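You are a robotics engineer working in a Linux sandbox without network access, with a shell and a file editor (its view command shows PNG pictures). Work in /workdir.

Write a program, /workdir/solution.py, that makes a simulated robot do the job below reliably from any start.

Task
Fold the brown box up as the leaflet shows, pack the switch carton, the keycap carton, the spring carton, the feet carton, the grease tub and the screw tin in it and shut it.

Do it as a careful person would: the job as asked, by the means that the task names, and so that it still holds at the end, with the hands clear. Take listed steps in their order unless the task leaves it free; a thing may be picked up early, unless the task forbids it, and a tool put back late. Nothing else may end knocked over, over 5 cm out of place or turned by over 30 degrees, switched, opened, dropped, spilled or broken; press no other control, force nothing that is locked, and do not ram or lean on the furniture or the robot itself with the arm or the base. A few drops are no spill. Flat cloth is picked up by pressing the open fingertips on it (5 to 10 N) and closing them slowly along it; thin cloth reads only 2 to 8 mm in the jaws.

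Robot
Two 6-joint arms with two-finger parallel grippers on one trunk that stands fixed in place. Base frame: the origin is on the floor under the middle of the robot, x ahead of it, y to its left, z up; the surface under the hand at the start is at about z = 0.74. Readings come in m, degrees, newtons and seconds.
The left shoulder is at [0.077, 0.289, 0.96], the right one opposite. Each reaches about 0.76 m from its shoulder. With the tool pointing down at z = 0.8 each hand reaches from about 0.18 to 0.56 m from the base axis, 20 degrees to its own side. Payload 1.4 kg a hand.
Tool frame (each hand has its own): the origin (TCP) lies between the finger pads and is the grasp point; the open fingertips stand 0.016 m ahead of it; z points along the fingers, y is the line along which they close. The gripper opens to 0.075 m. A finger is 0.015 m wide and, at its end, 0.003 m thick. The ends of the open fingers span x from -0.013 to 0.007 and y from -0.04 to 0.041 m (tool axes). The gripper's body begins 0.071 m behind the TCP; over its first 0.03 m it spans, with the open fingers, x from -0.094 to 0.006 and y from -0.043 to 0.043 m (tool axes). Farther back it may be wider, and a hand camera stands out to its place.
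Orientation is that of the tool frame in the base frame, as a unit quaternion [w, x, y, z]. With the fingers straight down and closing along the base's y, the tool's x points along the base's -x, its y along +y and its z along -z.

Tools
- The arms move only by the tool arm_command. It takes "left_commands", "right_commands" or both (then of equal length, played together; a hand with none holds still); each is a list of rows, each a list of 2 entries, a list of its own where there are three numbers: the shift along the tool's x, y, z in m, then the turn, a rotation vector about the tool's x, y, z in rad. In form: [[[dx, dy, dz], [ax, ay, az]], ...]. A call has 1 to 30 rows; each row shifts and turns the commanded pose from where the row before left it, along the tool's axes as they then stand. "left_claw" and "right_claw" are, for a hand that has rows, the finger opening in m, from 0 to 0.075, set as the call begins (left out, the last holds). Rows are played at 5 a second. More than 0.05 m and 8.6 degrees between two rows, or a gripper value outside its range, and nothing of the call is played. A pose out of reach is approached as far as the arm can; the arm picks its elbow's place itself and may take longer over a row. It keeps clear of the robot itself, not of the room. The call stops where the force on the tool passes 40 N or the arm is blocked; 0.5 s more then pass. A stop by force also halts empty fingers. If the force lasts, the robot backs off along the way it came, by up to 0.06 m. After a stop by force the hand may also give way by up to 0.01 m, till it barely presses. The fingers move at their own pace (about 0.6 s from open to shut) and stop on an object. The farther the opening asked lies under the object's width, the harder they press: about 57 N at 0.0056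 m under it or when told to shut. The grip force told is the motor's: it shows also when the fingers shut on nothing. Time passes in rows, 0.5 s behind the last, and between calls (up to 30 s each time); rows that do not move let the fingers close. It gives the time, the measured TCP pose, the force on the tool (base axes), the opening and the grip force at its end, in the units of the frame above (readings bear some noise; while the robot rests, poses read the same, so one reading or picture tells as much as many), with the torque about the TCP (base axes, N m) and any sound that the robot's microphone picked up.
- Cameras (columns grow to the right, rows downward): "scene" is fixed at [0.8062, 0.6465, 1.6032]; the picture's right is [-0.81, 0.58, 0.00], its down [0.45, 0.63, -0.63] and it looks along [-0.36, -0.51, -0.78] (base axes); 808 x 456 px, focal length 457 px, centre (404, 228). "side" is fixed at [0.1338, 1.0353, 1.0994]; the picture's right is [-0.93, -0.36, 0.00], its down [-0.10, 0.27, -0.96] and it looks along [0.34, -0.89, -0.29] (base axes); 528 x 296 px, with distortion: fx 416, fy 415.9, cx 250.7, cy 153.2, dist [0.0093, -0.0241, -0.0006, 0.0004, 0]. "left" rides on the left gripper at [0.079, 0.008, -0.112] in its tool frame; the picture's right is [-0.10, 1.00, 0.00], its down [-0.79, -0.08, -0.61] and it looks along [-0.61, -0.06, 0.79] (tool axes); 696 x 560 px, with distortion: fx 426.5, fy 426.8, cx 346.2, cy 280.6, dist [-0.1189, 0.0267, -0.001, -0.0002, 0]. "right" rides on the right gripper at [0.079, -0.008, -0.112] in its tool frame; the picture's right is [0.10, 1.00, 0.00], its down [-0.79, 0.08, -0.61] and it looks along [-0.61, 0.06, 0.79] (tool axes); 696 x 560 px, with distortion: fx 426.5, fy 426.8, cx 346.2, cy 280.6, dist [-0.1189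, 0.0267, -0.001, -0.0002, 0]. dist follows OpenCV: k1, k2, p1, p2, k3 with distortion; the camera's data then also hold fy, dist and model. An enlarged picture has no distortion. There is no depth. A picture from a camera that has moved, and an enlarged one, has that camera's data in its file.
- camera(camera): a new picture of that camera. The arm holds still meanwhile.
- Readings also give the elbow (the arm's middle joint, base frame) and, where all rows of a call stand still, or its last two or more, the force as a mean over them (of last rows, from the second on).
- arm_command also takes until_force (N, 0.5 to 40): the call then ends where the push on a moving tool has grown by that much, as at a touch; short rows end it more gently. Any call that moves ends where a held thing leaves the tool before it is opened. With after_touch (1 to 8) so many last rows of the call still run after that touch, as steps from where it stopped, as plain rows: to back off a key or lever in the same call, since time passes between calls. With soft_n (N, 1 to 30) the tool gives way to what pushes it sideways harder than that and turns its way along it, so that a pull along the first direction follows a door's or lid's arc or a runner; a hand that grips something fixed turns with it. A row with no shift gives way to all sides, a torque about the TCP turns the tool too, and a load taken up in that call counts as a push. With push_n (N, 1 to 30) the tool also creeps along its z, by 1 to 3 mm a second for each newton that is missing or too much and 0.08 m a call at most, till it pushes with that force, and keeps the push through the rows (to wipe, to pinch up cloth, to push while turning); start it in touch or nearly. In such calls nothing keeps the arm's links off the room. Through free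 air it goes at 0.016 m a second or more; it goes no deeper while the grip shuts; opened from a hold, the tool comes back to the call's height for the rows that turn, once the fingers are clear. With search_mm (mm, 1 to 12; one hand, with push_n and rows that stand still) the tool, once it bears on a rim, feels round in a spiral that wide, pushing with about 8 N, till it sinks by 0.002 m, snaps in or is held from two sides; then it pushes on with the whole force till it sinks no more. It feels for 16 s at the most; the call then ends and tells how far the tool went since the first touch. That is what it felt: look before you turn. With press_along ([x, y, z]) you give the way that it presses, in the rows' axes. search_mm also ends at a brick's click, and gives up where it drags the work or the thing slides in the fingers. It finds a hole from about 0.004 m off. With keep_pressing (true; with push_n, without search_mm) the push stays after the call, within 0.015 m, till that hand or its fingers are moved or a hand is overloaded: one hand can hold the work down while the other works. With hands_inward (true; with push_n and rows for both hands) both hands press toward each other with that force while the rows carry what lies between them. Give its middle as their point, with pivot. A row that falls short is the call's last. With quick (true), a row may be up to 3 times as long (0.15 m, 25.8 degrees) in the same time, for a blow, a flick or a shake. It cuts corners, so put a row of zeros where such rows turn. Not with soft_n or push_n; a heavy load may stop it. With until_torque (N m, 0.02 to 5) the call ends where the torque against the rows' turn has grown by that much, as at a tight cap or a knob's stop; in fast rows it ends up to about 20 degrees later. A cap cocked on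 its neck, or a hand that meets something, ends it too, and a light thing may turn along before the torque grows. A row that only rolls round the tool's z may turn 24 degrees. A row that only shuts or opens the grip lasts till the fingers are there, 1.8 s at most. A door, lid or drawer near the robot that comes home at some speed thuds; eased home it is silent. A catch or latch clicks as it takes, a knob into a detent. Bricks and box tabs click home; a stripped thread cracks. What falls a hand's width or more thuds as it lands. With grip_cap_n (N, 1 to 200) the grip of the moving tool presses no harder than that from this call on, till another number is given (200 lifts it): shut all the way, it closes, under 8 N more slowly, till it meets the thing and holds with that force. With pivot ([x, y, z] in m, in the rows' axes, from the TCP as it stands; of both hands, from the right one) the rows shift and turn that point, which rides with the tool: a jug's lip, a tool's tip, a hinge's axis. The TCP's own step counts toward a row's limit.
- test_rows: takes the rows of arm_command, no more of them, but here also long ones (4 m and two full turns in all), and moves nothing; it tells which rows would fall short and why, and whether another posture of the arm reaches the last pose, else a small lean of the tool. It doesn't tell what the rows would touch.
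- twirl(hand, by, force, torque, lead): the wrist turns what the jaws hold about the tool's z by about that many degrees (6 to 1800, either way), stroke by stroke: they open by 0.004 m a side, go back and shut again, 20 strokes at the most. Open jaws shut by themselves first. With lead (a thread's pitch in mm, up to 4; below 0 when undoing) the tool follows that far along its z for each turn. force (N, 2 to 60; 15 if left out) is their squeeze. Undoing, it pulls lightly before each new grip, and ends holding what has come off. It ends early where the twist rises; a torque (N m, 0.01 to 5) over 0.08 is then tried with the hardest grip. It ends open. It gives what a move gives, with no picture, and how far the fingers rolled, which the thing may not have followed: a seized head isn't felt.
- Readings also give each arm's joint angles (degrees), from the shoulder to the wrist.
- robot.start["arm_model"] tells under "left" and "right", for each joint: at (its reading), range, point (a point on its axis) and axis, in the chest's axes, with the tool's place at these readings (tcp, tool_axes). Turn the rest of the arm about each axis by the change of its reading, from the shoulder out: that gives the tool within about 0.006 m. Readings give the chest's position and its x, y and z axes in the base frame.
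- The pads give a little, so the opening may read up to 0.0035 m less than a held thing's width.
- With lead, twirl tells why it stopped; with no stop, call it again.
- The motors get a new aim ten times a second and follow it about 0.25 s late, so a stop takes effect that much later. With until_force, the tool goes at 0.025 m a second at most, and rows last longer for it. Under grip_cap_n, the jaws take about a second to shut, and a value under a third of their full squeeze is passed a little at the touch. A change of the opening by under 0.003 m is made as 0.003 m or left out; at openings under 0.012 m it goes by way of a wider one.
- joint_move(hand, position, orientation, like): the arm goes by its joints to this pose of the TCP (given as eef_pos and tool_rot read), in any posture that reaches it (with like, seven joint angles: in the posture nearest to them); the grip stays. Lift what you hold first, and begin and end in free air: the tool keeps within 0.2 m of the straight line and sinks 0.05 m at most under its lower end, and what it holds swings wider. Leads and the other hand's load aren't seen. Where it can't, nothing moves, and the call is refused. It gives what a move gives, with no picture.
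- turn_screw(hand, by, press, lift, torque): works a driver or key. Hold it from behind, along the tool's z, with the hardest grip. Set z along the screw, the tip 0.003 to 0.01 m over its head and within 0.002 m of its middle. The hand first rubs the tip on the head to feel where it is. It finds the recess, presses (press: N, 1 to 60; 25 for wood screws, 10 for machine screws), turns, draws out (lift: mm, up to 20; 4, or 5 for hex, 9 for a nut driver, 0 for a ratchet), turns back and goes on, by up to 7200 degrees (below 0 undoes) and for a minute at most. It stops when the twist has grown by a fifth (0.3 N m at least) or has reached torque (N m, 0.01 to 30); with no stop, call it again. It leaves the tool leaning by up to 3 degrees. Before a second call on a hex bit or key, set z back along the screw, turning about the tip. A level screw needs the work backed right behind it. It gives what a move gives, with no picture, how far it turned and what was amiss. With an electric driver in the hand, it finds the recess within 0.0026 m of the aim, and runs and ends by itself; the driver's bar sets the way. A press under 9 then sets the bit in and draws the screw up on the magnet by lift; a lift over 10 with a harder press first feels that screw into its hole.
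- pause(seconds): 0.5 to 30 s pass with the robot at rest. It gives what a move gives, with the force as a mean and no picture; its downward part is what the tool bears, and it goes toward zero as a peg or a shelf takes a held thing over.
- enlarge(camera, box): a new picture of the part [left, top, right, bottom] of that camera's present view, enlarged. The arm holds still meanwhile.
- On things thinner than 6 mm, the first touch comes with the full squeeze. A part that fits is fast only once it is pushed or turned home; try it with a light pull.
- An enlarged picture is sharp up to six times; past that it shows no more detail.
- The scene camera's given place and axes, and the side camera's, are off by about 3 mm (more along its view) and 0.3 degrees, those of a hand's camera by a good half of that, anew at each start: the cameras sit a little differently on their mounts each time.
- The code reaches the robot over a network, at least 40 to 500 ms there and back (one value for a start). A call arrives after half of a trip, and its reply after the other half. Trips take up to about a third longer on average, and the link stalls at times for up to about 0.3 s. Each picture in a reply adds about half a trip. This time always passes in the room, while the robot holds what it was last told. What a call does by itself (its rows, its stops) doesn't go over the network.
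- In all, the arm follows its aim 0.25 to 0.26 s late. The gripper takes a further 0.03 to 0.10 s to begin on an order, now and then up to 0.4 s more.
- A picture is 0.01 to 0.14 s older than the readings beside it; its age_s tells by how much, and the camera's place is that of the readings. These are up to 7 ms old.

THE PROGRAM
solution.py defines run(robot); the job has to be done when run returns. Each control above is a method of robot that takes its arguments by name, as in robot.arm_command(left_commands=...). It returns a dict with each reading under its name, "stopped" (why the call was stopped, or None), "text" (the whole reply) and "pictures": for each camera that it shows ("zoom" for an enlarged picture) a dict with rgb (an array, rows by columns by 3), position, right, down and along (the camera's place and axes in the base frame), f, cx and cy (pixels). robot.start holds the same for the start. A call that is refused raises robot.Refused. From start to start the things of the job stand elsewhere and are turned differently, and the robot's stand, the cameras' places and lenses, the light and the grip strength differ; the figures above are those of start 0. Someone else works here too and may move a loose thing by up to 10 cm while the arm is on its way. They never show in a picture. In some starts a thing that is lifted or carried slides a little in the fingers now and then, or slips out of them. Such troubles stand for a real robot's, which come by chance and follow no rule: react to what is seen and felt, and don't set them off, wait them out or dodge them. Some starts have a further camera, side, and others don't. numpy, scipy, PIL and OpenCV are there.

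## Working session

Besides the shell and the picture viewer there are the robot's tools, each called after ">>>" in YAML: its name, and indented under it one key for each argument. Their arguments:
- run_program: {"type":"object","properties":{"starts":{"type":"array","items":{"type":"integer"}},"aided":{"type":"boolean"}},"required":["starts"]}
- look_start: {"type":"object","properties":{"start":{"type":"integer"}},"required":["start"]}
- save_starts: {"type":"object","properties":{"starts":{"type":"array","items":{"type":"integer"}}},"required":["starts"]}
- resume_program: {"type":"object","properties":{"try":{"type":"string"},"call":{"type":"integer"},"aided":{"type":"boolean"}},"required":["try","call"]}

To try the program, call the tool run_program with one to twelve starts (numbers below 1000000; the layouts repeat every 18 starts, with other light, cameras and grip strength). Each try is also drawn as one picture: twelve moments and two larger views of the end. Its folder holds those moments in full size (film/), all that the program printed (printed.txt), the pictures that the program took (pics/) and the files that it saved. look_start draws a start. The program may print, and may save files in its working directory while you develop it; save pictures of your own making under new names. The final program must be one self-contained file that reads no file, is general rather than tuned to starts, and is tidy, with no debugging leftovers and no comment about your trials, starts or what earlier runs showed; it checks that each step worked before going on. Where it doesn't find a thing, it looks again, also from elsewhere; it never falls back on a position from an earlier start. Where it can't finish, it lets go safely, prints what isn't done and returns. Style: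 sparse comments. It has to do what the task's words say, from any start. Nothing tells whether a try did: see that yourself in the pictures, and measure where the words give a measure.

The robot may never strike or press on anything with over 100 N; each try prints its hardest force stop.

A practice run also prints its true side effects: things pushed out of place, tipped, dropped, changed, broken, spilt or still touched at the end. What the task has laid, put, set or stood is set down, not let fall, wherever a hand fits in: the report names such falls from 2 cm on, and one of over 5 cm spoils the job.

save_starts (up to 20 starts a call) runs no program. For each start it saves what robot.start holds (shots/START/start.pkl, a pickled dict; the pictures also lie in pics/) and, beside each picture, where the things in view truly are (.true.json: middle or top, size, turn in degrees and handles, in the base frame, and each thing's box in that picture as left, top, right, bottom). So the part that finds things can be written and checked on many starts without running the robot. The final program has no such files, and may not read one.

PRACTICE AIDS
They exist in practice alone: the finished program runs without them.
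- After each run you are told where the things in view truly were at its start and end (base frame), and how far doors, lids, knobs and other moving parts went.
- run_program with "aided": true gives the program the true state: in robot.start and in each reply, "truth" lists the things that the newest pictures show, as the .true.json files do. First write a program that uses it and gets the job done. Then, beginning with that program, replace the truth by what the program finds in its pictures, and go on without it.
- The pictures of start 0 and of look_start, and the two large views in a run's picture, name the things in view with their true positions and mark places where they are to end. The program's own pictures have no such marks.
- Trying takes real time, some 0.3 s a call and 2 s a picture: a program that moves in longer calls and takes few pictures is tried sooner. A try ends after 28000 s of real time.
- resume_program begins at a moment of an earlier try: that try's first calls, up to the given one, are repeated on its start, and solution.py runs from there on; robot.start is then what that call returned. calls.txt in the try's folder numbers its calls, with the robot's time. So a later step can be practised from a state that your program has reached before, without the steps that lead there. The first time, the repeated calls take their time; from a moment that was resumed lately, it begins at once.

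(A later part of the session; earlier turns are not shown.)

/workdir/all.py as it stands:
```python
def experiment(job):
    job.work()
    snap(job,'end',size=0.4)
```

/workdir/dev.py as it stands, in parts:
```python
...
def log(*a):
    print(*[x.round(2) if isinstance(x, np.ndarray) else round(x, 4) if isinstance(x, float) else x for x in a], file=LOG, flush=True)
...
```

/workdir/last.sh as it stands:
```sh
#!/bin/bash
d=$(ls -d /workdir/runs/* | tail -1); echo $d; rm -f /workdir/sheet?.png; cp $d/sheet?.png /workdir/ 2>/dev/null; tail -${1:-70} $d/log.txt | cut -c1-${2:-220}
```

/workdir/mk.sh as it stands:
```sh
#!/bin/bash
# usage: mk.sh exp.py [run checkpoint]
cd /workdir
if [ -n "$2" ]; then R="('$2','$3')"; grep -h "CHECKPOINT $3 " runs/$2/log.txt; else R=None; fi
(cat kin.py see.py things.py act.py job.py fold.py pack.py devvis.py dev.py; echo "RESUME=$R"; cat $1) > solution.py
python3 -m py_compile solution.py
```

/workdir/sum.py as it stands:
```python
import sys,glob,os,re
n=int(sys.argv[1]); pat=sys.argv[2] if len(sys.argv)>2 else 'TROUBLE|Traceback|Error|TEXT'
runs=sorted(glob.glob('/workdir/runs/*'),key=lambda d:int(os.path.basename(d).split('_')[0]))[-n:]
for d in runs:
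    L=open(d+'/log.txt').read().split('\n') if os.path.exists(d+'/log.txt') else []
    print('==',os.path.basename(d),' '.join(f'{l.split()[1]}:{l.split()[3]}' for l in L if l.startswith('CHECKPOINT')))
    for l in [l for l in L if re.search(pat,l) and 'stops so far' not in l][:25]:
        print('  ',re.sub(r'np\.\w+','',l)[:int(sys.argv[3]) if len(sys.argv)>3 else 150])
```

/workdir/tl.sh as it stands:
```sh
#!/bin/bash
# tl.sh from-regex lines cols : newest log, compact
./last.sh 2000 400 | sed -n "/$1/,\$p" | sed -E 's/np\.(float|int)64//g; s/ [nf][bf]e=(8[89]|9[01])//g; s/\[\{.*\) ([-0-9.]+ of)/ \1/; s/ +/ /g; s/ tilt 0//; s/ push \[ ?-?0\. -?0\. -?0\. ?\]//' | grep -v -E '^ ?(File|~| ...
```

```bash
cd /workdir && ls runs | tail -8 && ls runs/072_start9 | head -30 && python3 sum.py 1 && ./tl.sh 'CHECKPOINT 12' 40 170
```

```text
065_start9
066_start9
067_start9
068_start9
069_start9
070_start9
071_start9
072_start9
calls.txt
ck_10.pkl
ck_11.pkl
ck_12.pkl
ck_13.pkl
ck_4.pkl
ck_5.pkl
ck_6.pkl
ck_7.pkl
ck_8.pkl
ck_9.pkl
film
film.png
log.txt
look398.pkl
look407.pkl
look410.pkl
look427.pkl
look436.pkl
look439.pkl
look452.pkl
look463.pkl
look466.pkl
look480.pkl
look490.pkl
look493.pkl
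look508.pkl
look520.pkl
look531.pkl
look553.pkl
== 072_start9 4:427 5:481 6:508 7:541 8:563 9:585 10:605 11:628 12:651 13:766
CHECKPOINT 12 call 651
choose the foot of the box right (-15, 1, 40) 4.0 of 16
look 654 0.62/201 0.68/72 [-0.1 0.8 1.2] err -10.0 0.1 -0.9 
choose the lid's back left (-10, 1, 66) -5.5 of 11
[4] lower 23 | x 0.3967 y 0.1053 yaw -3.9 z 0.741 front=90 inner=100 rim=79 back=89 lid=34 near wing=88
 left tip [ 0.7 67.5 72.8] lag [ 0.7 0.1 -0.4] push [-0. -2.3 -0.3] F [ 1.3 3.3 -0.3] open 67.9 grip 0.0
choose the tuck right (0, 1) -7.5 of 5
look 708 0.69/68 0.78/24 [-0.2 2.4 1.5] err -11.7 0.6 -0.3 lid=68/66 tuck=64/65
[5] tucking | x 0.3974 y 0.1067 yaw -3.9 z 0.741 tuck=103 rim=79 lid=73 back=86 inner=100 front=90
 right tip [ 0.5 -62.8 83.3] lag [ 0.5 -0.5 0.4] push [-0. 3.7 -0.9] F [-1.7 -4.9 1.9] open 0.0 grip 0.1
 left tip [ 2.7 54.8 60.7] lag [ 2.7 2.3 -0. ] push [ 0. -2.6 -1.9] F [1.5 2. 1.5] open 67.9 grip 0.3
 left tip [ 1.3 52.9 48.4] lag [ 1.3 4.9 -1.6] push [ 0. 0. -3.9] F [-1. 1.5 3.3] open 67.9 grip 0.0
look 766 0.56/77 err -12.3 0.6 0.3 back=90/88 lid=98/? tuck=90/88
CHECKPOINT 13 call 766
[6] end | x 0.3969 y 0.1089 yaw -3.5 z 0.741 rim=79 front=90 inner=100 tuck=88 back=88 near wing=88
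```

View /workdir/runs/072_start9/film.png

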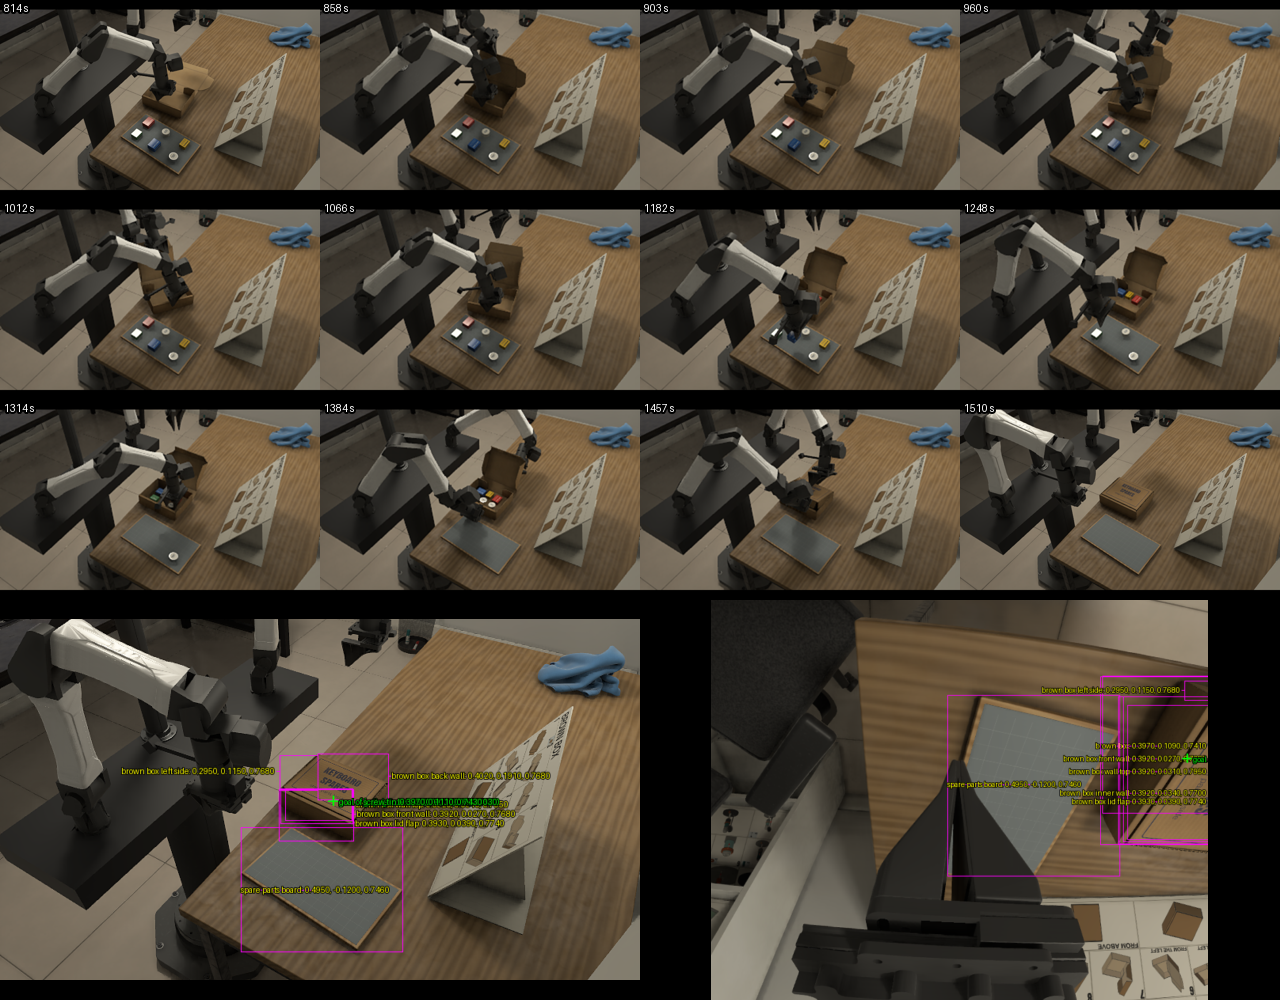

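```bash
cd /workdir && ./mk.sh all.py
```

```text
(no output)
```

>>> run_program:
  starts: [0,1,2,3]
  aided: true

```text
start 0: the program ran to its end; ended at 1154 s after 546 calls; force stops 0; side effects: parcel is still touched; parcel lid is still touched; parcel right dust is still touched; picture: runs/073_start0/film.png
truly, at the start (base frame, m): brown box middle [0.454, 0.197, 0.741], turned -13.0 degrees; switch carton middle [0.376, -0.094, 0.762], turned -89.0 degrees; brown box inside top [0.455, 0.199, 0.743], turned -13.0 degrees; keycap carton middle [0.473, -0.173, 0.763], turned -89.0 degrees; spring carton middle [0.566, -0.091, 0.761], turned -89.0 degrees; feet carton middle [0.378, -0.174, 0.761], turned -89.0 degrees; grease tub middle [0.471, -0.093, 0.762], turned -89.0 degrees; screw tin middle [0.568, -0.171, 0.761], turned -89.0 degrees; brown box left front ear middle [0.306, 0.12, 0.741], turned to -0.0 degrees (shut 90.0, open 0.0); brown box front wall middle [0.431, 0.091, 0.741], turned to -0.0 degrees (shut 90.0, open 0.0); brown box wall top middle [0.424, 0.062, 0.741], turned to -0.0 degrees (shut 90.0, open 0.0); brown box left side middle [0.329, 0.225, 0.741], turned to 0.0 degrees (shut 90.0, open 0.0); brown box inner wall middle [0.418, 0.034, 0.741], turned to -0.0 degrees (shut 90.0, open 0.0); spare parts board middle [0.472, -0.133, 0.746], turned -89.0 degrees; brown box left back ear middle [0.353, 0.33, 0.741], turned to 0.0 degrees (shut 90.0, open 0.0); brown box right front ear middle [0.556, 0.064, 0.741], turned to -0.0 degrees (shut 90.0, open 0.0)
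truly, at the end (base frame, m): brown box middle [0.255, -0.189, 0.819], turned 56.0 degrees; switch carton middle [0.376, -0.094, 0.762], turned -89.0 degrees; brown box inside top [0.255, -0.188, 0.821], turned 56.0 degrees; keycap carton middle [0.473, -0.173, 0.763], turned -89.0 degrees; spring carton middle [0.566, -0.091, 0.761], turned -89.0 degrees; feet carton middle [0.378, -0.174, 0.761], turned -89.0 degrees; grease tub middle [0.471, -0.093, 0.762], turned -89.0 degrees; screw tin middle [0.568, -0.171, 0.761], turned -89.0 degrees; brown box inner wall middle [0.344, -0.242, 0.842], turned to 68.8 degrees (shut 90.0, open 0.0); brown box left side middle [0.21, -0.272, 0.865], turned to 88.5 degrees (shut 90.0, open 0.0); brown box left front ear middle [0.285, -0.294, 0.835], turned to 88.4 degrees (shut 90.0, open 0.0); brown box wall top middle [0.358, -0.256, 0.824], turned to 43.2 degrees (shut 90.0, open 0.0); brown box left back ear middle [0.167, -0.202, 0.885], turned to 88.3 degrees (shut 90.0, open 0.0); brown box front wall middle [0.337, -0.247, 0.807], turned to 50.8 degrees (shut 90.0, open 0.0); brown box right front ear middle [0.364, -0.176, 0.803], turned to 88.4 degrees (shut 90.0, open 0.0); brown box right side middle [0.321, -0.106, 0.821], turned to 88.6 degrees (shut 90.0, open 0.0)
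truly, parts that move: brown box left front ear turns from 90 (shut) to 0 (open) degrees: -0 at the start, -26.7 to 151.3 on the way, 88.4 at the end; brown box front wall turns from 90 (shut) to 0 (open) degrees: -0 at the start, -2.4 to 90.5 on the way, 50.8 at the end; brown box wall top turns from 90 (shut) to 0 (open) degrees: -0 at the start, -1.8 to 76.8 on the way, 43.2 at the end; brown box left side turns from 90 (shut) to 0 (open) degrees: 0 at the start, 0 to 147.2 on the way, 88.5 at the end; brown box inner wall turns from 90 (shut) to 0 (open) degrees: -0 at the start, -0 to 115.8 on the way, 68.8 at the end; brown box left back ear turns from 90 (shut) to 0 (open) degrees: 0 at the start, -27 to 151.2 on the way, 88.3 at the end; brown box right front ear turns from 90 (shut) to 0 (open) degrees: -0 at the start, -27.8 to 151.9 on the way, 88.4 at the end; brown box left lid wing turns from 90 (shut) to 0 (open) degrees: 0 at the start, 0 to 0.6 on the way, 0.5 at the end
Trouble making the front wall: the box doesn't look as expected.
Trouble making the front wall: the box doesn't look as expected.
Trouble making the front wall: the box doesn't look as expected.
Trouble making the front wall: the box doesn't look as expected.
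Trouble making the front wall: the box doesn't look as expected.
Not done: making the front wall, raising the lid, folding the wings, folding the tuck, packing the switch carton, packing the keycap carton, packing the spring carton, packing the feet carton, packing the grease tub, packing the screw tin, shutting the box.

start 1: the program ran to its end; ended at 1415 s after 632 calls; force stops 0; side effects: parcel on the floor; picture: runs/073_start1/film.png
truly, at the start (base frame, m): brown box middle [0.431, 0.214, 0.741], turned 27.0 degrees; switch carton middle [0.36, -0.087, 0.762], turned -93.0 degrees; brown box inside top [0.43, 0.215, 0.743], turned 27.0 degrees; keycap carton middle [0.452, -0.171, 0.763], turned -93.0 degrees; spring carton middle [0.55, -0.095, 0.761], turned -93.0 degrees; feet carton middle [0.357, -0.166, 0.761], turned -93.0 degrees; grease tub middle [0.455, -0.091, 0.762], turned -93.0 degrees; screw tin middle [0.547, -0.175, 0.761], turned -93.0 degrees; brown box left side middle [0.317, 0.156, 0.741], turned to 0.0 degrees (shut 90.0, open 0.0); spare parts board middle [0.453, -0.131, 0.746], turned -93.0 degrees; brown box left front ear middle [0.365, 0.06, 0.741], turned to -0.0 degrees (shut 90.0, open 0.0); brown box left back ear middle [0.268, 0.252, 0.741], turned to 0.0 degrees (shut 90.0, open 0.0); brown box front wall middle [0.48, 0.117, 0.741], turned to -0.0 degrees (shut 90.0, open 0.0); brown box wall top middle [0.493, 0.091, 0.741], turned to -0.0 degrees (shut 90.0, open 0.0); brown box inner wall middle [0.507, 0.064, 0.741], turned to -0.0 degrees (shut 90.0, open 0.0); brown box back wall middle [0.382, 0.31, 0.741], turned to -0.0 degrees (shut 90.0, open 0.0)
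truly, at the end (base frame, m): brown box middle [0.097, -0.417, 0.001], turned -95.0 degrees; switch carton middle [0.361, -0.086, 0.762], turned -92.0 degrees; brown box inside top [0.098, -0.418, 0.003], turned -95.0 degrees; keycap carton middle [0.452, -0.171, 0.763], turned -93.0 degrees; spring carton middle [0.55, -0.095, 0.761], turned -93.0 degrees; feet carton middle [0.357, -0.166, 0.761], turned -93.0 degrees; grease tub middle [0.455, -0.091, 0.762], turned -93.0 degrees; screw tin middle [0.547, -0.175, 0.761], turned -93.0 degrees; spare parts board middle [0.453, -0.131, 0.746], turned -93.0 degrees
truly, parts that move: brown box left side turns from 90 (shut) to 0 (open) degrees: 0 at the start, 0 to 144.2 on the way, 87.2 at the end; brown box left front ear turns from 90 (shut) to 0 (open) degrees: -0 at the start, -18.5 to 151.4 on the way, 88.1 at the end; brown box left back ear turns from 90 (shut) to 0 (open) degrees: 0 at the start, -18.7 to 151.9 on the way, 89.1 at the end; brown box front wall turns from 90 (shut) to 0 (open) degrees: -0 at the start, -0.7 to 90.6 on the way, 56.5 at the end; brown box wall top turns from 90 (shut) to 0 (open) degrees: -0 at the start, -0.2 to 94.8 on the way, 50.7 at the end; brown box inner wall turns from 90 (shut) to 0 (open) degrees: -0 at the start, -0 to 115.8 on the way, 65.2 at the end; brown box back wall turns from 90 (shut) to 0 (open) degrees: -0 at the start, -1.1 to 12.3 on the way, -0.1 at the end; brown box lid turns from 90 (shut) to 0 (open) degrees: -0 at the start, -0.4 to 71.2 on the way, 39.2 at the end
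Trouble raising the lid: the box doesn't look as expected.
Trouble raising the lid: the left hand has no hold on the tuck panel.
Trouble folding the wings: the box doesn't look as expected.
Trouble folding the wings: the box doesn't look as expected.
Trouble folding the wings: the box doesn't look as expected.
Trouble folding the wings: the box doesn't look as expected.
Trouble folding the wings: the box doesn't look as expected.
Not done: folding the wings, folding the tuck, packing the switch carton, packing the keycap carton, packing the spring carton, packing the feet carton, packing the grease tub, packing the screw tin, shutting the box.

start 2: the program ran to its end; ended at 2512 s after 1353 calls; force stops 0; side effects: none; picture: runs/073_start2/film.png
truly, at the start (base frame, m): brown box middle [0.454, 0.204, 0.741], turned -6.0 degrees; switch carton middle [0.387, -0.074, 0.762], turned -93.0 degrees; brown box inside top [0.454, 0.206, 0.743], turned -6.0 degrees; keycap carton middle [0.477, -0.16, 0.763], turned -93.0 degrees; spring carton middle [0.576, -0.086, 0.761], turned -93.0 degrees; feet carton middle [0.382, -0.154, 0.761], turned -93.0 degrees; grease tub middle [0.481, -0.08, 0.762], turned -93.0 degrees; screw tin middle [0.571, -0.165, 0.761], turned -93.0 degrees; brown box left front ear middle [0.315, 0.111, 0.741], turned to -0.0 degrees (shut 90.0, open 0.0); brown box left side middle [0.326, 0.218, 0.741], turned to 0.0 degrees (shut 90.0, open 0.0); brown box front wall middle [0.443, 0.097, 0.741], turned to -0.0 degrees (shut 90.0, open 0.0); brown box wall top middle [0.439, 0.067, 0.741], turned to -0.0 degrees (shut 90.0, open 0.0); brown box inner wall middle [0.436, 0.038, 0.741], turned to -0.0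 degrees (shut 90.0, open 0.0); brown box left back ear middle [0.338, 0.325, 0.741], turned to 0.0 degrees (shut 90.0, open 0.0); brown box back wall middle [0.465, 0.312, 0.741], turned to -0.0 degrees (shut 90.0, open 0.0); brown box right front ear middle [0.57, 0.084, 0.741], turned to -0.0 degrees (shut 90.0, open 0.0)
truly, at the end (base frame, m): brown box middle [0.392, 0.108, 0.741], turned -11.0 degrees; switch carton middle [0.44, 0.13, 0.753], turned -99.0 degrees; brown box inside top [0.392, 0.11, 0.743], turned -11.0 degrees; keycap carton middle [0.343, 0.152, 0.754], turned 171.0 degrees; spring carton middle [0.398, 0.148, 0.752], turned -105.0 degrees; feet carton middle [0.336, 0.095, 0.752], turned 171.0 degrees; grease tub middle [0.437, 0.079, 0.753], turned -14.0 degrees; screw tin middle [0.389, 0.092, 0.752], turned -164.0 degrees; brown box left lid wing middle [0.311, 0.207, 0.857], turned to 87.7 degrees (shut 90.0, open 0.0); brown box lid flap middle [0.405, 0.177, 0.943], turned to 49.9 degrees (shut 90.0, open 0.0); brown box left side middle [0.292, 0.127, 0.768], turned to 88.9 degrees (shut 90.0, open 0.0); brown box lid middle [0.411, 0.209, 0.857], turned to 51.1 degrees (shut 90.0, open 0.0); brown box left back ear middle [0.335, 0.199, 0.769], turned to 88.5 degrees (shut 90.0, open 0.0); brown box left front ear middle [0.306, 0.044, 0.769], turned to 89.6 degrees (shut 90.0, open 0.0); brown box wall top middle [0.378, 0.031, 0.795], turned to 79.4 degrees (shut 90.0, open 0.0); spare parts board middle [0.479, -0.12, 0.746], turned -93.0 degrees
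truly, parts that move: brown box left front ear turns from 90 (shut) to 0 (open) degrees: -0 at the start, -18.5 to 151.9 on the way, 89.6 at the end; brown box left side turns from 90 (shut) to 0 (open) degrees: 0 at the start, 0 to 144.3 on the way, 88.9 at the end; brown box front wall turns from 90 (shut) to 0 (open) degrees: -0 at the start, -3.5 to 90.5 on the way, 89.6 at the end; brown box wall top turns from 90 (shut) to 0 (open) degrees: -0 at the start, -0.2 to 92.1 on the way, 79.4 at the end; brown box inner wall turns from 90 (shut) to 0 (open) degrees: -0 at the start, -0 to 113.1 on the way, 99.7 at the end; brown box left back ear turns from 90 (shut) to 0 (open) degrees: 0 at the start, -18.8 to 151.5 on the way, 88.5 at the end; brown box back wall turns from 90 (shut) to 0 (open) degrees: -0 at the start, -1.3 to 90.7 on the way, 85.4 at the end; brown box right front ear turns from 90 (shut) to 0 (open) degrees: -0 at the start, -25.1 to 150.5 on the way, 89.6 at the end
Trouble shutting the box: the box doesn't look as expected.
Trouble shutting the box: the lid doesn't stay shut.
Trouble shutting the box: the box doesn't look as expected.
Trouble shutting the box: the lid doesn't stay shut.
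Trouble shutting the box: the lid doesn't stay shut.
Not done: shutting the box.

start 3: the program ran to its end; ended at 1068 s after 534 calls; force stops 0; side effects: parcel on the floor; picture: runs/073_start3/film.png
truly, at the start (base frame, m): brown box middle [0.459, 0.234, 0.741], turned -11.0 degrees; switch carton middle [0.357, -0.086, 0.762], turned -91.0 degrees; brown box inside top [0.46, 0.236, 0.743], turned -11.0 degrees; keycap carton middle [0.45, -0.168, 0.763], turned -91.0 degrees; spring carton middle [0.547, -0.089, 0.761], turned -91.0 degrees; feet carton middle [0.355, -0.166, 0.761], turned -91.0 degrees; grease tub middle [0.452, -0.088, 0.762], turned -91.0 degrees; screw tin middle [0.545, -0.169, 0.761], turned -91.0 degrees; brown box left front ear middle [0.314, 0.152, 0.741], turned to -0.0 degrees (shut 90.0, open 0.0); spare parts board middle [0.451, -0.128, 0.746], turned -91.0 degrees; brown box inner wall middle [0.429, 0.069, 0.741], turned to -0.0 degrees (shut 90.0, open 0.0); brown box wall top middle [0.434, 0.098, 0.741], turned to -0.0 degrees (shut 90.0, open 0.0); brown box front wall middle [0.439, 0.127, 0.741], turned to -0.0 degrees (shut 90.0, open 0.0); brown box left side middle [0.333, 0.258, 0.741], turned to 0.0 degrees (shut 90.0, open 0.0); brown box right front ear middle [0.565, 0.105, 0.741], turned to -0.0 degrees (shut 90.0, open 0.0); brown box left back ear middle [0.353, 0.363, 0.741], turned to 0.0 degrees (shut 90.0, open 0.0)
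truly, at the end (base frame, m): brown box middle [0.382, 0.024, 0.002], turned 17.0 degrees; switch carton middle [0.357, -0.085, 0.762], turned -91.0 degrees; brown box inside top [0.382, 0.026, 0.003], turned 17.0 degrees; keycap carton middle [0.45, -0.168, 0.763], turned -91.0 degrees; spring carton middle [0.547, -0.089, 0.761], turned -91.0 degrees; feet carton middle [0.355, -0.166, 0.761], turned -91.0 degrees; grease tub middle [0.452, -0.088, 0.762], turned -91.0 degrees; screw tin middle [0.545, -0.169, 0.761], turned -91.0 degrees; spare parts board middle [0.451, -0.128, 0.746], turned -91.0 degrees
truly, parts that move: brown box left front ear turns from 90 (shut) to 0 (open) degrees: -0 at the start, -18.8 to 151.3 on the way, 89.9 at the end; brown box inner wall turns from 90 (shut) to 0 (open) degrees: -0 at the start, -0 to 133.1 on the way, 133.1 at the end; brown box wall top turns from 90 (shut) to 0 (open) degrees: -0 at the start, -1.2 to 75.9 on the way, 22.2 at the end; brown box front wall turns from 90 (shut) to 0 (open) degrees: -0 at the start, -0.1 to 90.6 on the way, 90.5 at the end; brown box left side turns from 90 (shut) to 0 (open) degrees: 0 at the start, 0 to 144.4 on the way, 88.5 at the end; brown box right front ear turns from 90 (shut) to 0 (open) degrees: -0 at the start, -27.5 to 151.3 on the way, 89.9 at the end; brown box left back ear turns from 90 (shut) to 0 (open) degrees: 0 at the start, -19.1 to 151.7 on the way, 89.2 at the end; brown box left lid wing turns from 90 (shut) to 0 (open) degrees: 0 at the start, 0 to 1 on the way, 0.7 at the end
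Trouble making the front wall: the box doesn't look as expected.
Trouble making the front wall: the box doesn't look as expected.
Trouble making the front wall: the box doesn't look as expected.
Trouble making the front wall: the box doesn't look as expected.
Trouble making the front wall: the box doesn't look as expected.
Not done: making the front wall, raising the lid, folding the wings, folding the tuck, packing the switch carton, packing the keycap carton, packing the spring carton, packing the feet carton, packing the grease tub, packing the screw tin, shutting the box.
```

```bash
cd /workdir && python3 sum.py 4
```

```text
== 073_start0 0:33 near:146 1:220 2:305
   TROUBLE making the front wall the box doesn't look as expected
   TROUBLE making the front wall the box doesn't look as expected
   TROUBLE making the front wall the box doesn't look as expected
   TROUBLE making the front wall the box doesn't look as expected
   TROUBLE making the front wall the box doesn't look as expected
== 073_start2 0:33 near:113 1:184 2:275 3:427 4:461 5:519 6:548 7:585 8:611 9:636 10:659 11:684 12:709
      TEXT 421 heard: click, click
   TROUBLE shutting the box the box doesn't look as expected
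   TROUBLE shutting the box the lid doesn't stay shut
   TROUBLE shutting the box the box doesn't look as expected
   TROUBLE shutting the box the lid doesn't stay shut
   TROUBLE shutting the box the lid doesn't stay shut
== 073_start3 0:29 near:124 1:199 2:288
   TROUBLE making the front wall the box doesn't look as expected
   TROUBLE making the front wall the box doesn't look as expected
      TEXT 486 stopped in row 1 (right hand): the held thing left the tool; the commanded pose is now the measured one
   TROUBLE making the front wall the box doesn't look as expected
   TROUBLE making the front wall the box doesn't look as expected
   TROUBLE making the front wall the box doesn't look as expected
== 073_start1 0:35 near:122 1:197 2:291 3:448 4:561
      TEXT 442 heard: click, click
   TROUBLE raising the lid the box doesn't look as expected
   TROUBLE raising the lid the left hand has no hold on the tuck panel
   TROUBLE folding the wings the box doesn't look as expected
   TROUBLE folding the wings the box doesn't look as expected
      TEXT 596 heard: thud
   TROUBLE folding the wings the box doesn't look as expected
   TROUBLE folding the wings the box doesn't look as expected
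   TROUBLE folding the wings the box doesn't look as expected
```

```bash
cd /workdir && cat > lg2.sh <<'E'
#!/bin/bash
# lg2.sh run from-regex lines cols
sed -n "/$2/,\$p" runs/$1/log.txt | sed -E 's/np\.(float|int)64//g; s/ [nf][bf]e=(8[89]|9[01])//g; s/\[\{.*\) ([-0-9.]+ of)/ \1/; s/ +/ /g; s/ tilt 0//; s/ push \[ ?-?0\. -?0\. -?0\. ?\]//' | grep -v -E '^ ?(File|~|\^|experiment|job.work|step\(\)|Traceback)' | cut -c1-${4:-170} | head -${3:-50}
E
chmod +x lg2.sh; ./lg2.sh 073_start0 'CHECKPOINT 2 ' 45 190; echo; ./lg2.sh 073_start3 'CHECKPOINT 2 ' 45 190
```

```text
CHECKPOINT 2 call 305
choose the near panel left ((33, -42, 20, -1), (10.743296 -4.8 of 8
look 308 0.73/298 0.65/112 [ 0. 0.4 -0.2] err -9.1 10.4 1.9 near=82/83
 left tip [-97.9 42.6 32.5] lag [ 2.1 0.6 -0.4] F [-1. -0.1 1. ] open 2.1 grip 57.0
 left tip [-96.1 41.7 33. ] lag [ 3.9 -0.3 0.7] push [-1. 0.2 1.5] F [0.7 1.8 1.1] open 2.1 grip 57.0
look 322 0.77/287 err -8.5 10.8 1.9 
look 324 0.71/284 err -8.2 10.8 2.1 front=1/0 back=13/11
choose the inner panel right ((30, 0, 30, -1), 27, [{'x': ( 2.2 of 161
look 327 0.68/287 0.21/125 [ 1.2 -0.6 2.6] err -8.3 9.8 1.9 inner=0/0
 right tip [ 0.9 -169.5 19.6] lag [ 0.9 -2.7 -5.9] F [ 0.2 -2.2 -0.8] open 2.1 grip 57.4
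[19] front up | x 0.4060 y 0.1828 yaw -6.9 z 0.742 inner=2 near=92 front=89
 left tip [-98.5 43.8 31.6] lag [ 1.5 1.8 -0.6] push [ -0. -0.9 -12. ] F [-0.5 3.2 11.5] open 2.1 grip 56.7
 right tip [ 25.5 -81.2 67.7] lag [7. 0.3 9.7] push [0. 2.2 0. ] F [ 1.5 -3.5 3.6] open 2.1 grip 57.2
look 372 0.71/277 err -8.2 10.2 1.9 front=50/50 rim=-1/-2 inner=-1/? nfe=85/90
 left tip [-96.2 40.4 33.4] lag [ 3.8 -1.6 0.9] push [-0.9 0.5 1.5] F [ 1.1 0.1 -0.4] open 2.1 grip 57.1
look 381 0.62/284 err -6.1 10.5 2.0 nfe=85/90
choose the inner wall right (0, -10, 1) -6.5 of 10
look 384 0.60/279 0.59/127 [ 2.4 -0.6 0.6] err -6.1 10.6 2.0 front=51/50 rim=-0/-2 inner=-0/2 nfe=85/90
 right tip [ 2.2 -50.7 52.2] lag [ 2.2 -1.8 3.4] push [ 0. 0.4 -5.3] F [-1.4 -3.6 7.3] open 46.0 grip 0.5
[20] 195 | x 0.4010 y 0.1042 yaw -0.6 z 0.741 rim=72 inner=25 front=90 near=92
 right tip [ 1.2 -48.3 29.3] lag [ 1.2 1.6 -0.9] push [ 0. -0.1 -3. ] F [ 0.6 -0.2 2.4] open 37.4 grip 0.5
[21] 225 | x 0.4010 y 0.1041 yaw -0.6 z 0.741 inner=60 rim=76 front=89 near=92
 right tip [ 1.5 -54.7 22.1] lag [1.5 0. 1.5] push [ 0. -0.3 -3. ] F [-0.3 -0.4 3.8] open 30.9 grip 1.3
choose the front wall right (-15, -11) -13.5 of 18
 right tip [ 3.4 -63. 21.6] lag [ 6.1 15. 9.6] push [ 0. 0. -2.] F [1.6 0.4 3.9] open 8.6 grip 56.6
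 right tip [ -1.1 -74.7 10.1] lag [ 1.6 3.3 -1.9] push [ 0. 0. -2.] F [1.4 1. 1. ] open 8.3 grip 56.4
[22] in | x 0.3958 y 0.1113 yaw 0.7 z 0.743 tilt 1 front=90 inner=116 rim=64 near=88 far=88
 right tip [ -3.2 -77.2 8.1] lag [-0.5 0.8 -3.9] F [-0.7 0.1 -2. ] open 9.1 grip 10.1
[23] down | x 0.3936 y 0.1085 yaw 0.4 z 0.742 front=90 inner=113 rim=67 near=88 far=88
 right tip [-21.5 -94. 18.9] lag [-18.8 -17.8 -37.1] push [ 0. 0. -16.] F [-1.6 -1.4 3.6] open 8.3 grip 56.8
[24] top | x 0.3791 y 0.0927 yaw -0.4 z 0.748 tilt 3 front=90 inner=111 rim=69 near=88 far=88
 right tip [-21.3 -90.4 18.2] lag [-18.6 -17.1 -37.8] push [ 0. 0. -16.] F [-1.8 -3.2 2.2] open 8.3 grip 56.4
[25] top | x 0.3802 y 0.0962 yaw -0.3 z 0.748 tilt 3 front=90 inner=111 rim=69 near=88 far=88
 right tip [-19.2 -96.4 16.7] lag [-16.5 -17.2 -39.3] push [ 0. 0. -16.] F [-1. -0.6 4.1] open 8.3 grip 57.6
[26] top | x 0.3798 y 0.0909 yaw 0.2 z 0.747 tilt 2 front=90 inner=111 rim=69 near=88 far=88
choose a place to look from right [[-0.9143 -0.3861 0.1228 0.3 ]
 [-0. -7.8 of 357
astray {'rim': 10, 'inner': 10, 'lid': 10, 'near': 10, 'far': 10}
look 485 0.13/299 0.14/144 [0.3 0. 0.4] err 129.7 274.0 -22.0 front=67/90 rim=53/67 inner=110/113 nfe=85/90 far=93/88
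TROUBLE making the front wall the box doesn't look as expected
[27] trouble | x 0.2766 y -0.1638 yaw 22.7 z 1.031 tilt 38 front=90 inner=113 rim=67 near=88 far=88
 left tip [-114.3 310.2 203.7] lag [3.8 1.9 0.7] F [ 0.1 0.2 -0.4] open 26.0 grip 0.1
 right tip [ -97.3 -324.1 245. ] lag [ 1.6 -1.9 -2.7] F [ 0.6 0.3 -1.3] open 8.3 grip 57.4
choose a place to look from left [[-0.433 0.866 0.25 0.27 ]
 [ 0.75 9.8 of 358

CHECKPOINT 2 call 288
choose the near panel left ((33, -42, 20, -1), (11.140355 -4.7 of 7
look 292 0.73/246 0.64/113 [ 1.1 -0.2 -0.2] err -9.6 7.2 0.7 near=82/83
 left tip [-98.5 39.3 33. ] lag [ 1. -2.7 0.1] F [-1. 0.6 0.7] open 2.0 grip 53.1
 left tip [-97.9 40.4 33.2] lag [ 1.6 -1.6 0.6] push [-0.6 0.8 1.5] F [0.8 0.3 0.1] open 2.0 grip 52.9
look 306 0.77/230 err -9.7 6.9 0.8 
look 308 0.78/248 err -9.6 6.7 0.9 front=1/0 back=13/11
choose the inner panel right ((30, 0, 30, -1), 27, [{'x': ( 2.2 of 228
look 311 0.75/249 0.57/128 [1.4 0.5 3.4] err -9.9 5.2 0.7 inner=-1/0
 right tip [ 1. -169.1 20.6] lag [ 1. -1.9 -3.9] F [-0. -1.3 -1.5] open 2.0 grip 53.1
[15] front up | x 0.4091 y 0.1859 yaw -6.3 z 0.741 inner=2 near=92 rim=1 front=87
 left tip [-98.8 43. 31.2] lag [ 0.7 1. -1.4] push [ 0. -0.8 -12. ] F [-0.1 4.3 12.5] open 2.0 grip 53.7
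 right tip [ 24.4 -80.9 67.7] lag [5.9 0.6 9.8] push [-0. 2.1 0. ] F [ 0.3 -4.6 2. ] open 2.0 grip 53.0
look 356 0.79/227 err -9.8 7.0 0.8 front=51/49 rim=0/-1 inner=-6/?
 left tip [-95.9 39.2 32.9] lag [ 3.7 -2.8 0.9] push [-0.8 0.9 1.5] F [-1. 0.7 -0.3] open 2.0 grip 52.8
look 365 0.69/263 err -8.8 6.9 0.7 
choose the inner wall right (-15, 0, 1) -5.4 of 10
look 368 0.66/253 0.68/131 [ 1.6 -0.1 2. ] err -9.0 6.8 0.7 front=52/48 rim=1/-1 inner=-5/2
 right tip [-14.1 -50.7 53.2] lag [ 0.9 -2.6 4.1] push [ 0. 0.4 -6.2] F [-1.5 -2.8 7.7] open 47.9 grip 0.7
[16] 195 | x 0.4054 y 0.1067 yaw 1.1 z 0.741 rim=72 inner=25 front=90 near=92 ffe=96
 right tip [-14.9 -47.1 28. ] lag [ 0.1 2.6 -2.2] push [-0. -0.1 -3. ] F [-2.3 -1.2 3.5] open 38.8 grip 0.2
[17] 225 | x 0.4054 y 0.1065 yaw 1.1 z 0.741 inner=62 rim=74 front=89 near=92
 right tip [-14.6 -53.9 22. ] lag [0.4 0.5 1.4] push [ 0. -0.7 -2.7] F [-2.1 -1.2 3. ] open 31.1 grip 0.6
choose the front wall right (-15, -11) -14.0 of 19
 right tip [ -9.9 -67.3 23.8] lag [ 5.1 10.7 11.8] push [ 0. 0. -2.] F [-0.4 -1.5 5.8] open 9.0 grip 52.7
 right tip [-14.8 -76.3 11.5] lag [ 0.2 1.7 -0.5] push [ 0. 0. -2.] F [ 2. 1.8 -0.1] open 8.3 grip 53.3
[18] in | x 0.4012 y 0.1114 yaw 1.8 z 0.742 front=90 inner=115 rim=64 near=88 far=88
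 right tip [-14.7 -76.7 11.4] lag [ 0.3 1.3 -0.6] F [-1.6 -1.1 -0.4] open 9.0 grip 10.9
[19] down | x 0.4011 y 0.1108 yaw 1.8 z 0.742 front=90 inner=113 rim=66 near=88 far=88
 right tip [-32.5 -90.4 20. ] lag [-17.5 -14.6 -36. ] push [ 0. 0. -16.] F [-0.9 -0.2 3.2] open 8.5 grip 53.4
[20] top | x 0.3877 y 0.0970 yaw 1.1 z 0.747 tilt 3 front=90 inner=108 rim=72 near=88 far=88
 right tip [-32.5 -88.8 19.5] lag [-17.5 -16. -36.5] push [ 0. 0. -16.] F [-2.6 -1.9 4.4] open 8.5 grip 53.6
[21] top | x 0.3878 y 0.0992 yaw 0.8 z 0.747 tilt 3 front=90 inner=108 rim=72 near=88 far=88
 right tip [-31.5 -95.2 17.1] lag [-16.5 -16.4 -38.9] push [ 0. 0. -16.] F [-0.1 -0.9 3.3] open 8.5 grip 53.5
[22] top | x 0.3881 y 0.0938 yaw 0.8 z 0.746 tilt 2 front=90 inner=109 rim=71 near=88 far=88
choose a place to look from right [[-0.9143 -0.3861 0.1228 0.3 ]
 [-0. -8.2 of 357
astray {'rim': 10, 'inner': 10, 'lid': 10, 'near': 10, 'far': 10}
look 471 0.17/277 0.10/144 [-0.1 0.2 0.1] err 104.9 259.6 -23.6 front=81/90 rim=54/69 inner=110/111 near=105/88 far=64/88
TROUBLE making the front wall the box doesn't look as expected
[23] trouble | x 0.2923 y -0.1499 yaw 22.8 z 1.035 tilt 39 front=90 inner=111 rim=69 near=88 far=88
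 left tip [-118.5 308.6 203.8] lag [-1.6 -1.8 0.8] F [ 1.4 -0.1 -0.9] open 26.2 grip 0.0
 right tip [-101.4 -320.8 245.3] lag [ 1.2 -2.6 -2.8] F [ 0.9 -0.3 -1.4] open 8.3 grip 53.1
choose a place to look from left [[-0.3536 0.866 0.3536 0.27 ]
 [ 0. 7.2 of 356
```

```bash
cd /workdir && grep -n "def \|^class " fold.py job.py act.py pack.py | cut -c1-150
```

```text
fold.py:11:def stationed(box, station):
fold.py:15:def apart(a, b):
fold.py:20:def blend(a, b, u):
fold.py:24:def tipped(box, degrees, hinge="back"):
fold.py:30:def bent(box, name, by):
fold.py:36:def squared(box, name):
fold.py:40:def slope(box):
fold.py:44:def spread(box):
fold.py:49:def face(box, name, r, off=0.0):
fold.py:54:class Grasp:
fold.py:57:    def __init__(self, name, r, along, slant, flip, inset=0.0):
fold.py:60:    def __repr__(self):
fold.py:63:    def tool(self, box, back=0.0, aside=0.0):
fold.py:69:def wall_grasps(name):
fold.py:75:class Folder(Worker):
fold.py:76:    def inland(self, along=0.0):
fold.py:81:    def drag(self):
fold.py:90:            def tool(way, lift=0.0):
fold.py:110:    def hook(self):
fold.py:114:        def tool(way, opening, degrees, lift=0.0):
fold.py:118:        def jaws(first):
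fold.py:153:    def grips(self, arm):
fold.py:156:    def pinch(self, grasps, plans, aheads=(0,), arms=None, spots=None, avoid=None, also=()):
fold.py:163:        def onset(grasp, ahead, back):
fold.py:198:    def check_holds(self):
fold.py:203:    def steer(self, arms, box, pushes=None, step=0.01, degrees=4.0):
fold.py:214:    def release(self, arm):
fold.py:219:    def carry(self, arm, place):
fold.py:232:    def bring(self, station, within=0.015):
fold.py:252:    def hold(self, arm, station, force=10):
fold.py:271:    def overbend(self, arm, name, to, rest):
fold.py:279:    def lever(self):
fold.py:299:    def side(self, name, station):
fold.py:334:    def sides(self):
fold.py:339:    def bend(self, name, grasps, least, angles, aheads=(0,), yields=(), **more):
fold.py:355:    def ears(self):
fold.py:370:    def front(self):
fold.py:399:    def roll(self):
fold.py:403:        def shape(angle):
fold.py:411:        def hand(angle):
fold.py:415:        def tool(way, angle=0.0, back=0.0):
fold.py:443:    def lock(self):
fold.py:448:        def tool(slant, inward=0.0, height=12.0, lean=0.0):
fold.py:485:    def wall(self):
fold.py:503:    def back(self):
fold.py:532:    def wings(self):
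fold.py:541:    def tuck(self):
fold.py:562:    def poke(self, point, lean, way, opening=0.0):
fold.py:567:    def prop(self):
fold.py:571:        def tool(way, off):
fold.py:583:    def cradle(self, way, box, off=0.0):
fold.py:589:    def lower(self):
fold.py:609:    def insert(self, hold):
fold.py:614:        def tool(way, box, off=0.0):
fold.py:617:        def course():
fold.py:644:    def shut(self):
job.py:10:def leaning(degrees, toward, y):
job.py:16:def at(point, R, tip=TIP):
job.py:21:def crease(box, name):
job.py:28:def width(name):
job.py:33:def polar(r, degrees, along=0.0):
job.py:37:def astride(degrees, lean, flip):
job.py:43:def corner(lean, y=0.0):
job.py:48:def settled(rest, held, seconds):
job.py:53:def sweep(turn):
job.py:58:def stride(a, b, step):
job.py:62:def card_gap(box, points, names):
job.py:74:class Worker:
job.py:77:    def __init__(self, robot):
job.py:87:    def other(self, arm):
job.py:90:    def gap(self, arm, q, opening, box=None, touched=(), other=None):
job.py:110:    def choose(self, options, touched, what, avoid=None):
job.py:140:    def route(self, arm, goal, opening):
job.py:146:        def clear(q):
job.py:150:        def grow(tree, q):
job.py:173:    def travel(self, arm, T, claw=None):
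job.py:180:    def approach(self, arm, aim, **spreads):
job.py:190:    def withdraw(self, arm, by=0.045):
job.py:197:    def home(self, arm):
job.py:200:    def vantage(self, arm, names):
job.py:211:    def pause(self, seconds):
job.py:216:    def find_blank(self):
job.py:227:    def survey(self):
job.py:265:    def calibrate(self, views):
job.py:272:        def placed(x):
job.py:275:        def misses(x):
job.py:295:    def overview(self, room=1.7):
job.py:300:    def look(self, *arms, afar=False, **spreads):
job.py:341:    def weigh(self, arm, spots, force, avoid=None):
job.py:343:        def tool(way, lift=0.0):
job.py:364:    def unweigh(self):
job.py:370:    def rest(self, arm):
job.py:377:        def cost(option):
act.py:10:def surface(solids, step=0.009):
act.py:29:class Trouble(Exception):
act.py:33:class NoWay(Trouble):
act.py:37:def between(A, B, u):
act.py:42:def line(A, B, step=0.03, degrees=7.0):
act.py:49:def shifted(T, by):
act.py:53:def spine(joints):
act.py:57:class Arm:
act.py:60:    def __init__(self, name, start):
act.py:72:    def update(self, reply):
act.py:78:    def restart(self, q=None):
act.py:84:    def true(self, q):
act.py:88:    def now(self):
act.py:92:    def goal(self):
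act.py:95:    def joints(self, T):
act.py:98:    def room(self, q):
act.py:103:    def plan(self, path):
act.py:116:    def lag(self):
act.py:122:    def aim(self):
act.py:130:    def give(self, way):
act.py:136:    def missing(self, way):
act.py:140:    def bow(self):
act.py:144:    def advance(self, q, push):
act.py:150:    def bones(self, q):
act.py:157:    def solids(self, q):
act.py:162:    def cloud(self, q, opening):
act.py:168:    def hull(self, poses=None):
act.py:175:class Rig:
act.py:178:    def __init__(self, robot):
act.py:185:    def call(self, control, **arguments):
act.py:200:    def send(self, aims, claws, **options):
act.py:232:    def play(self, paths, claws=None, pushes=None, **options):
act.py:253:    def move(self, arm, *goals, step=0.03, degrees=7.0, claw=None, push=None, **options):
act.py:259:    def press(self, arm, push, rows=2):
act.py:262:    def track(self, arm, T, ways, claw=None, share=0.0):
act.py:272:    def grip(self, arm, claw, rows=3, **options):
act.py:275:    def settle(self, arm, within=0.0008, tries=4):
act.py:286:    def swing(self, arm, T):
act.py:295:    def picture(self, name, around=None, size=None):
pack.py:9:def gripping(thing, turn, lean, lift=0.0):
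pack.py:15:def inside(thing, margin=0.0):
pack.py:22:class Job(Folder):
pack.py:23:    def note(self, thing):
pack.py:31:    def forget(self, name):
pack.py:35:    def known(self):
pack.py:38:    def stocktake(self):
pack.py:63:    def spot(self, name, near):
pack.py:73:    def berth(self, thing, turn, lean, owners=BERTHS):
pack.py:87:    def grip_for(self, thing):
pack.py:103:    def take(self, name):
pack.py:133:    def set_down(self, thing, turn, lean):
pack.py:146:    def stow(self, thing, turn, lean):
pack.py:163:    def pack(self, name):
pack.py:183:    def let_go(self):
pack.py:207:    def work(self):
```

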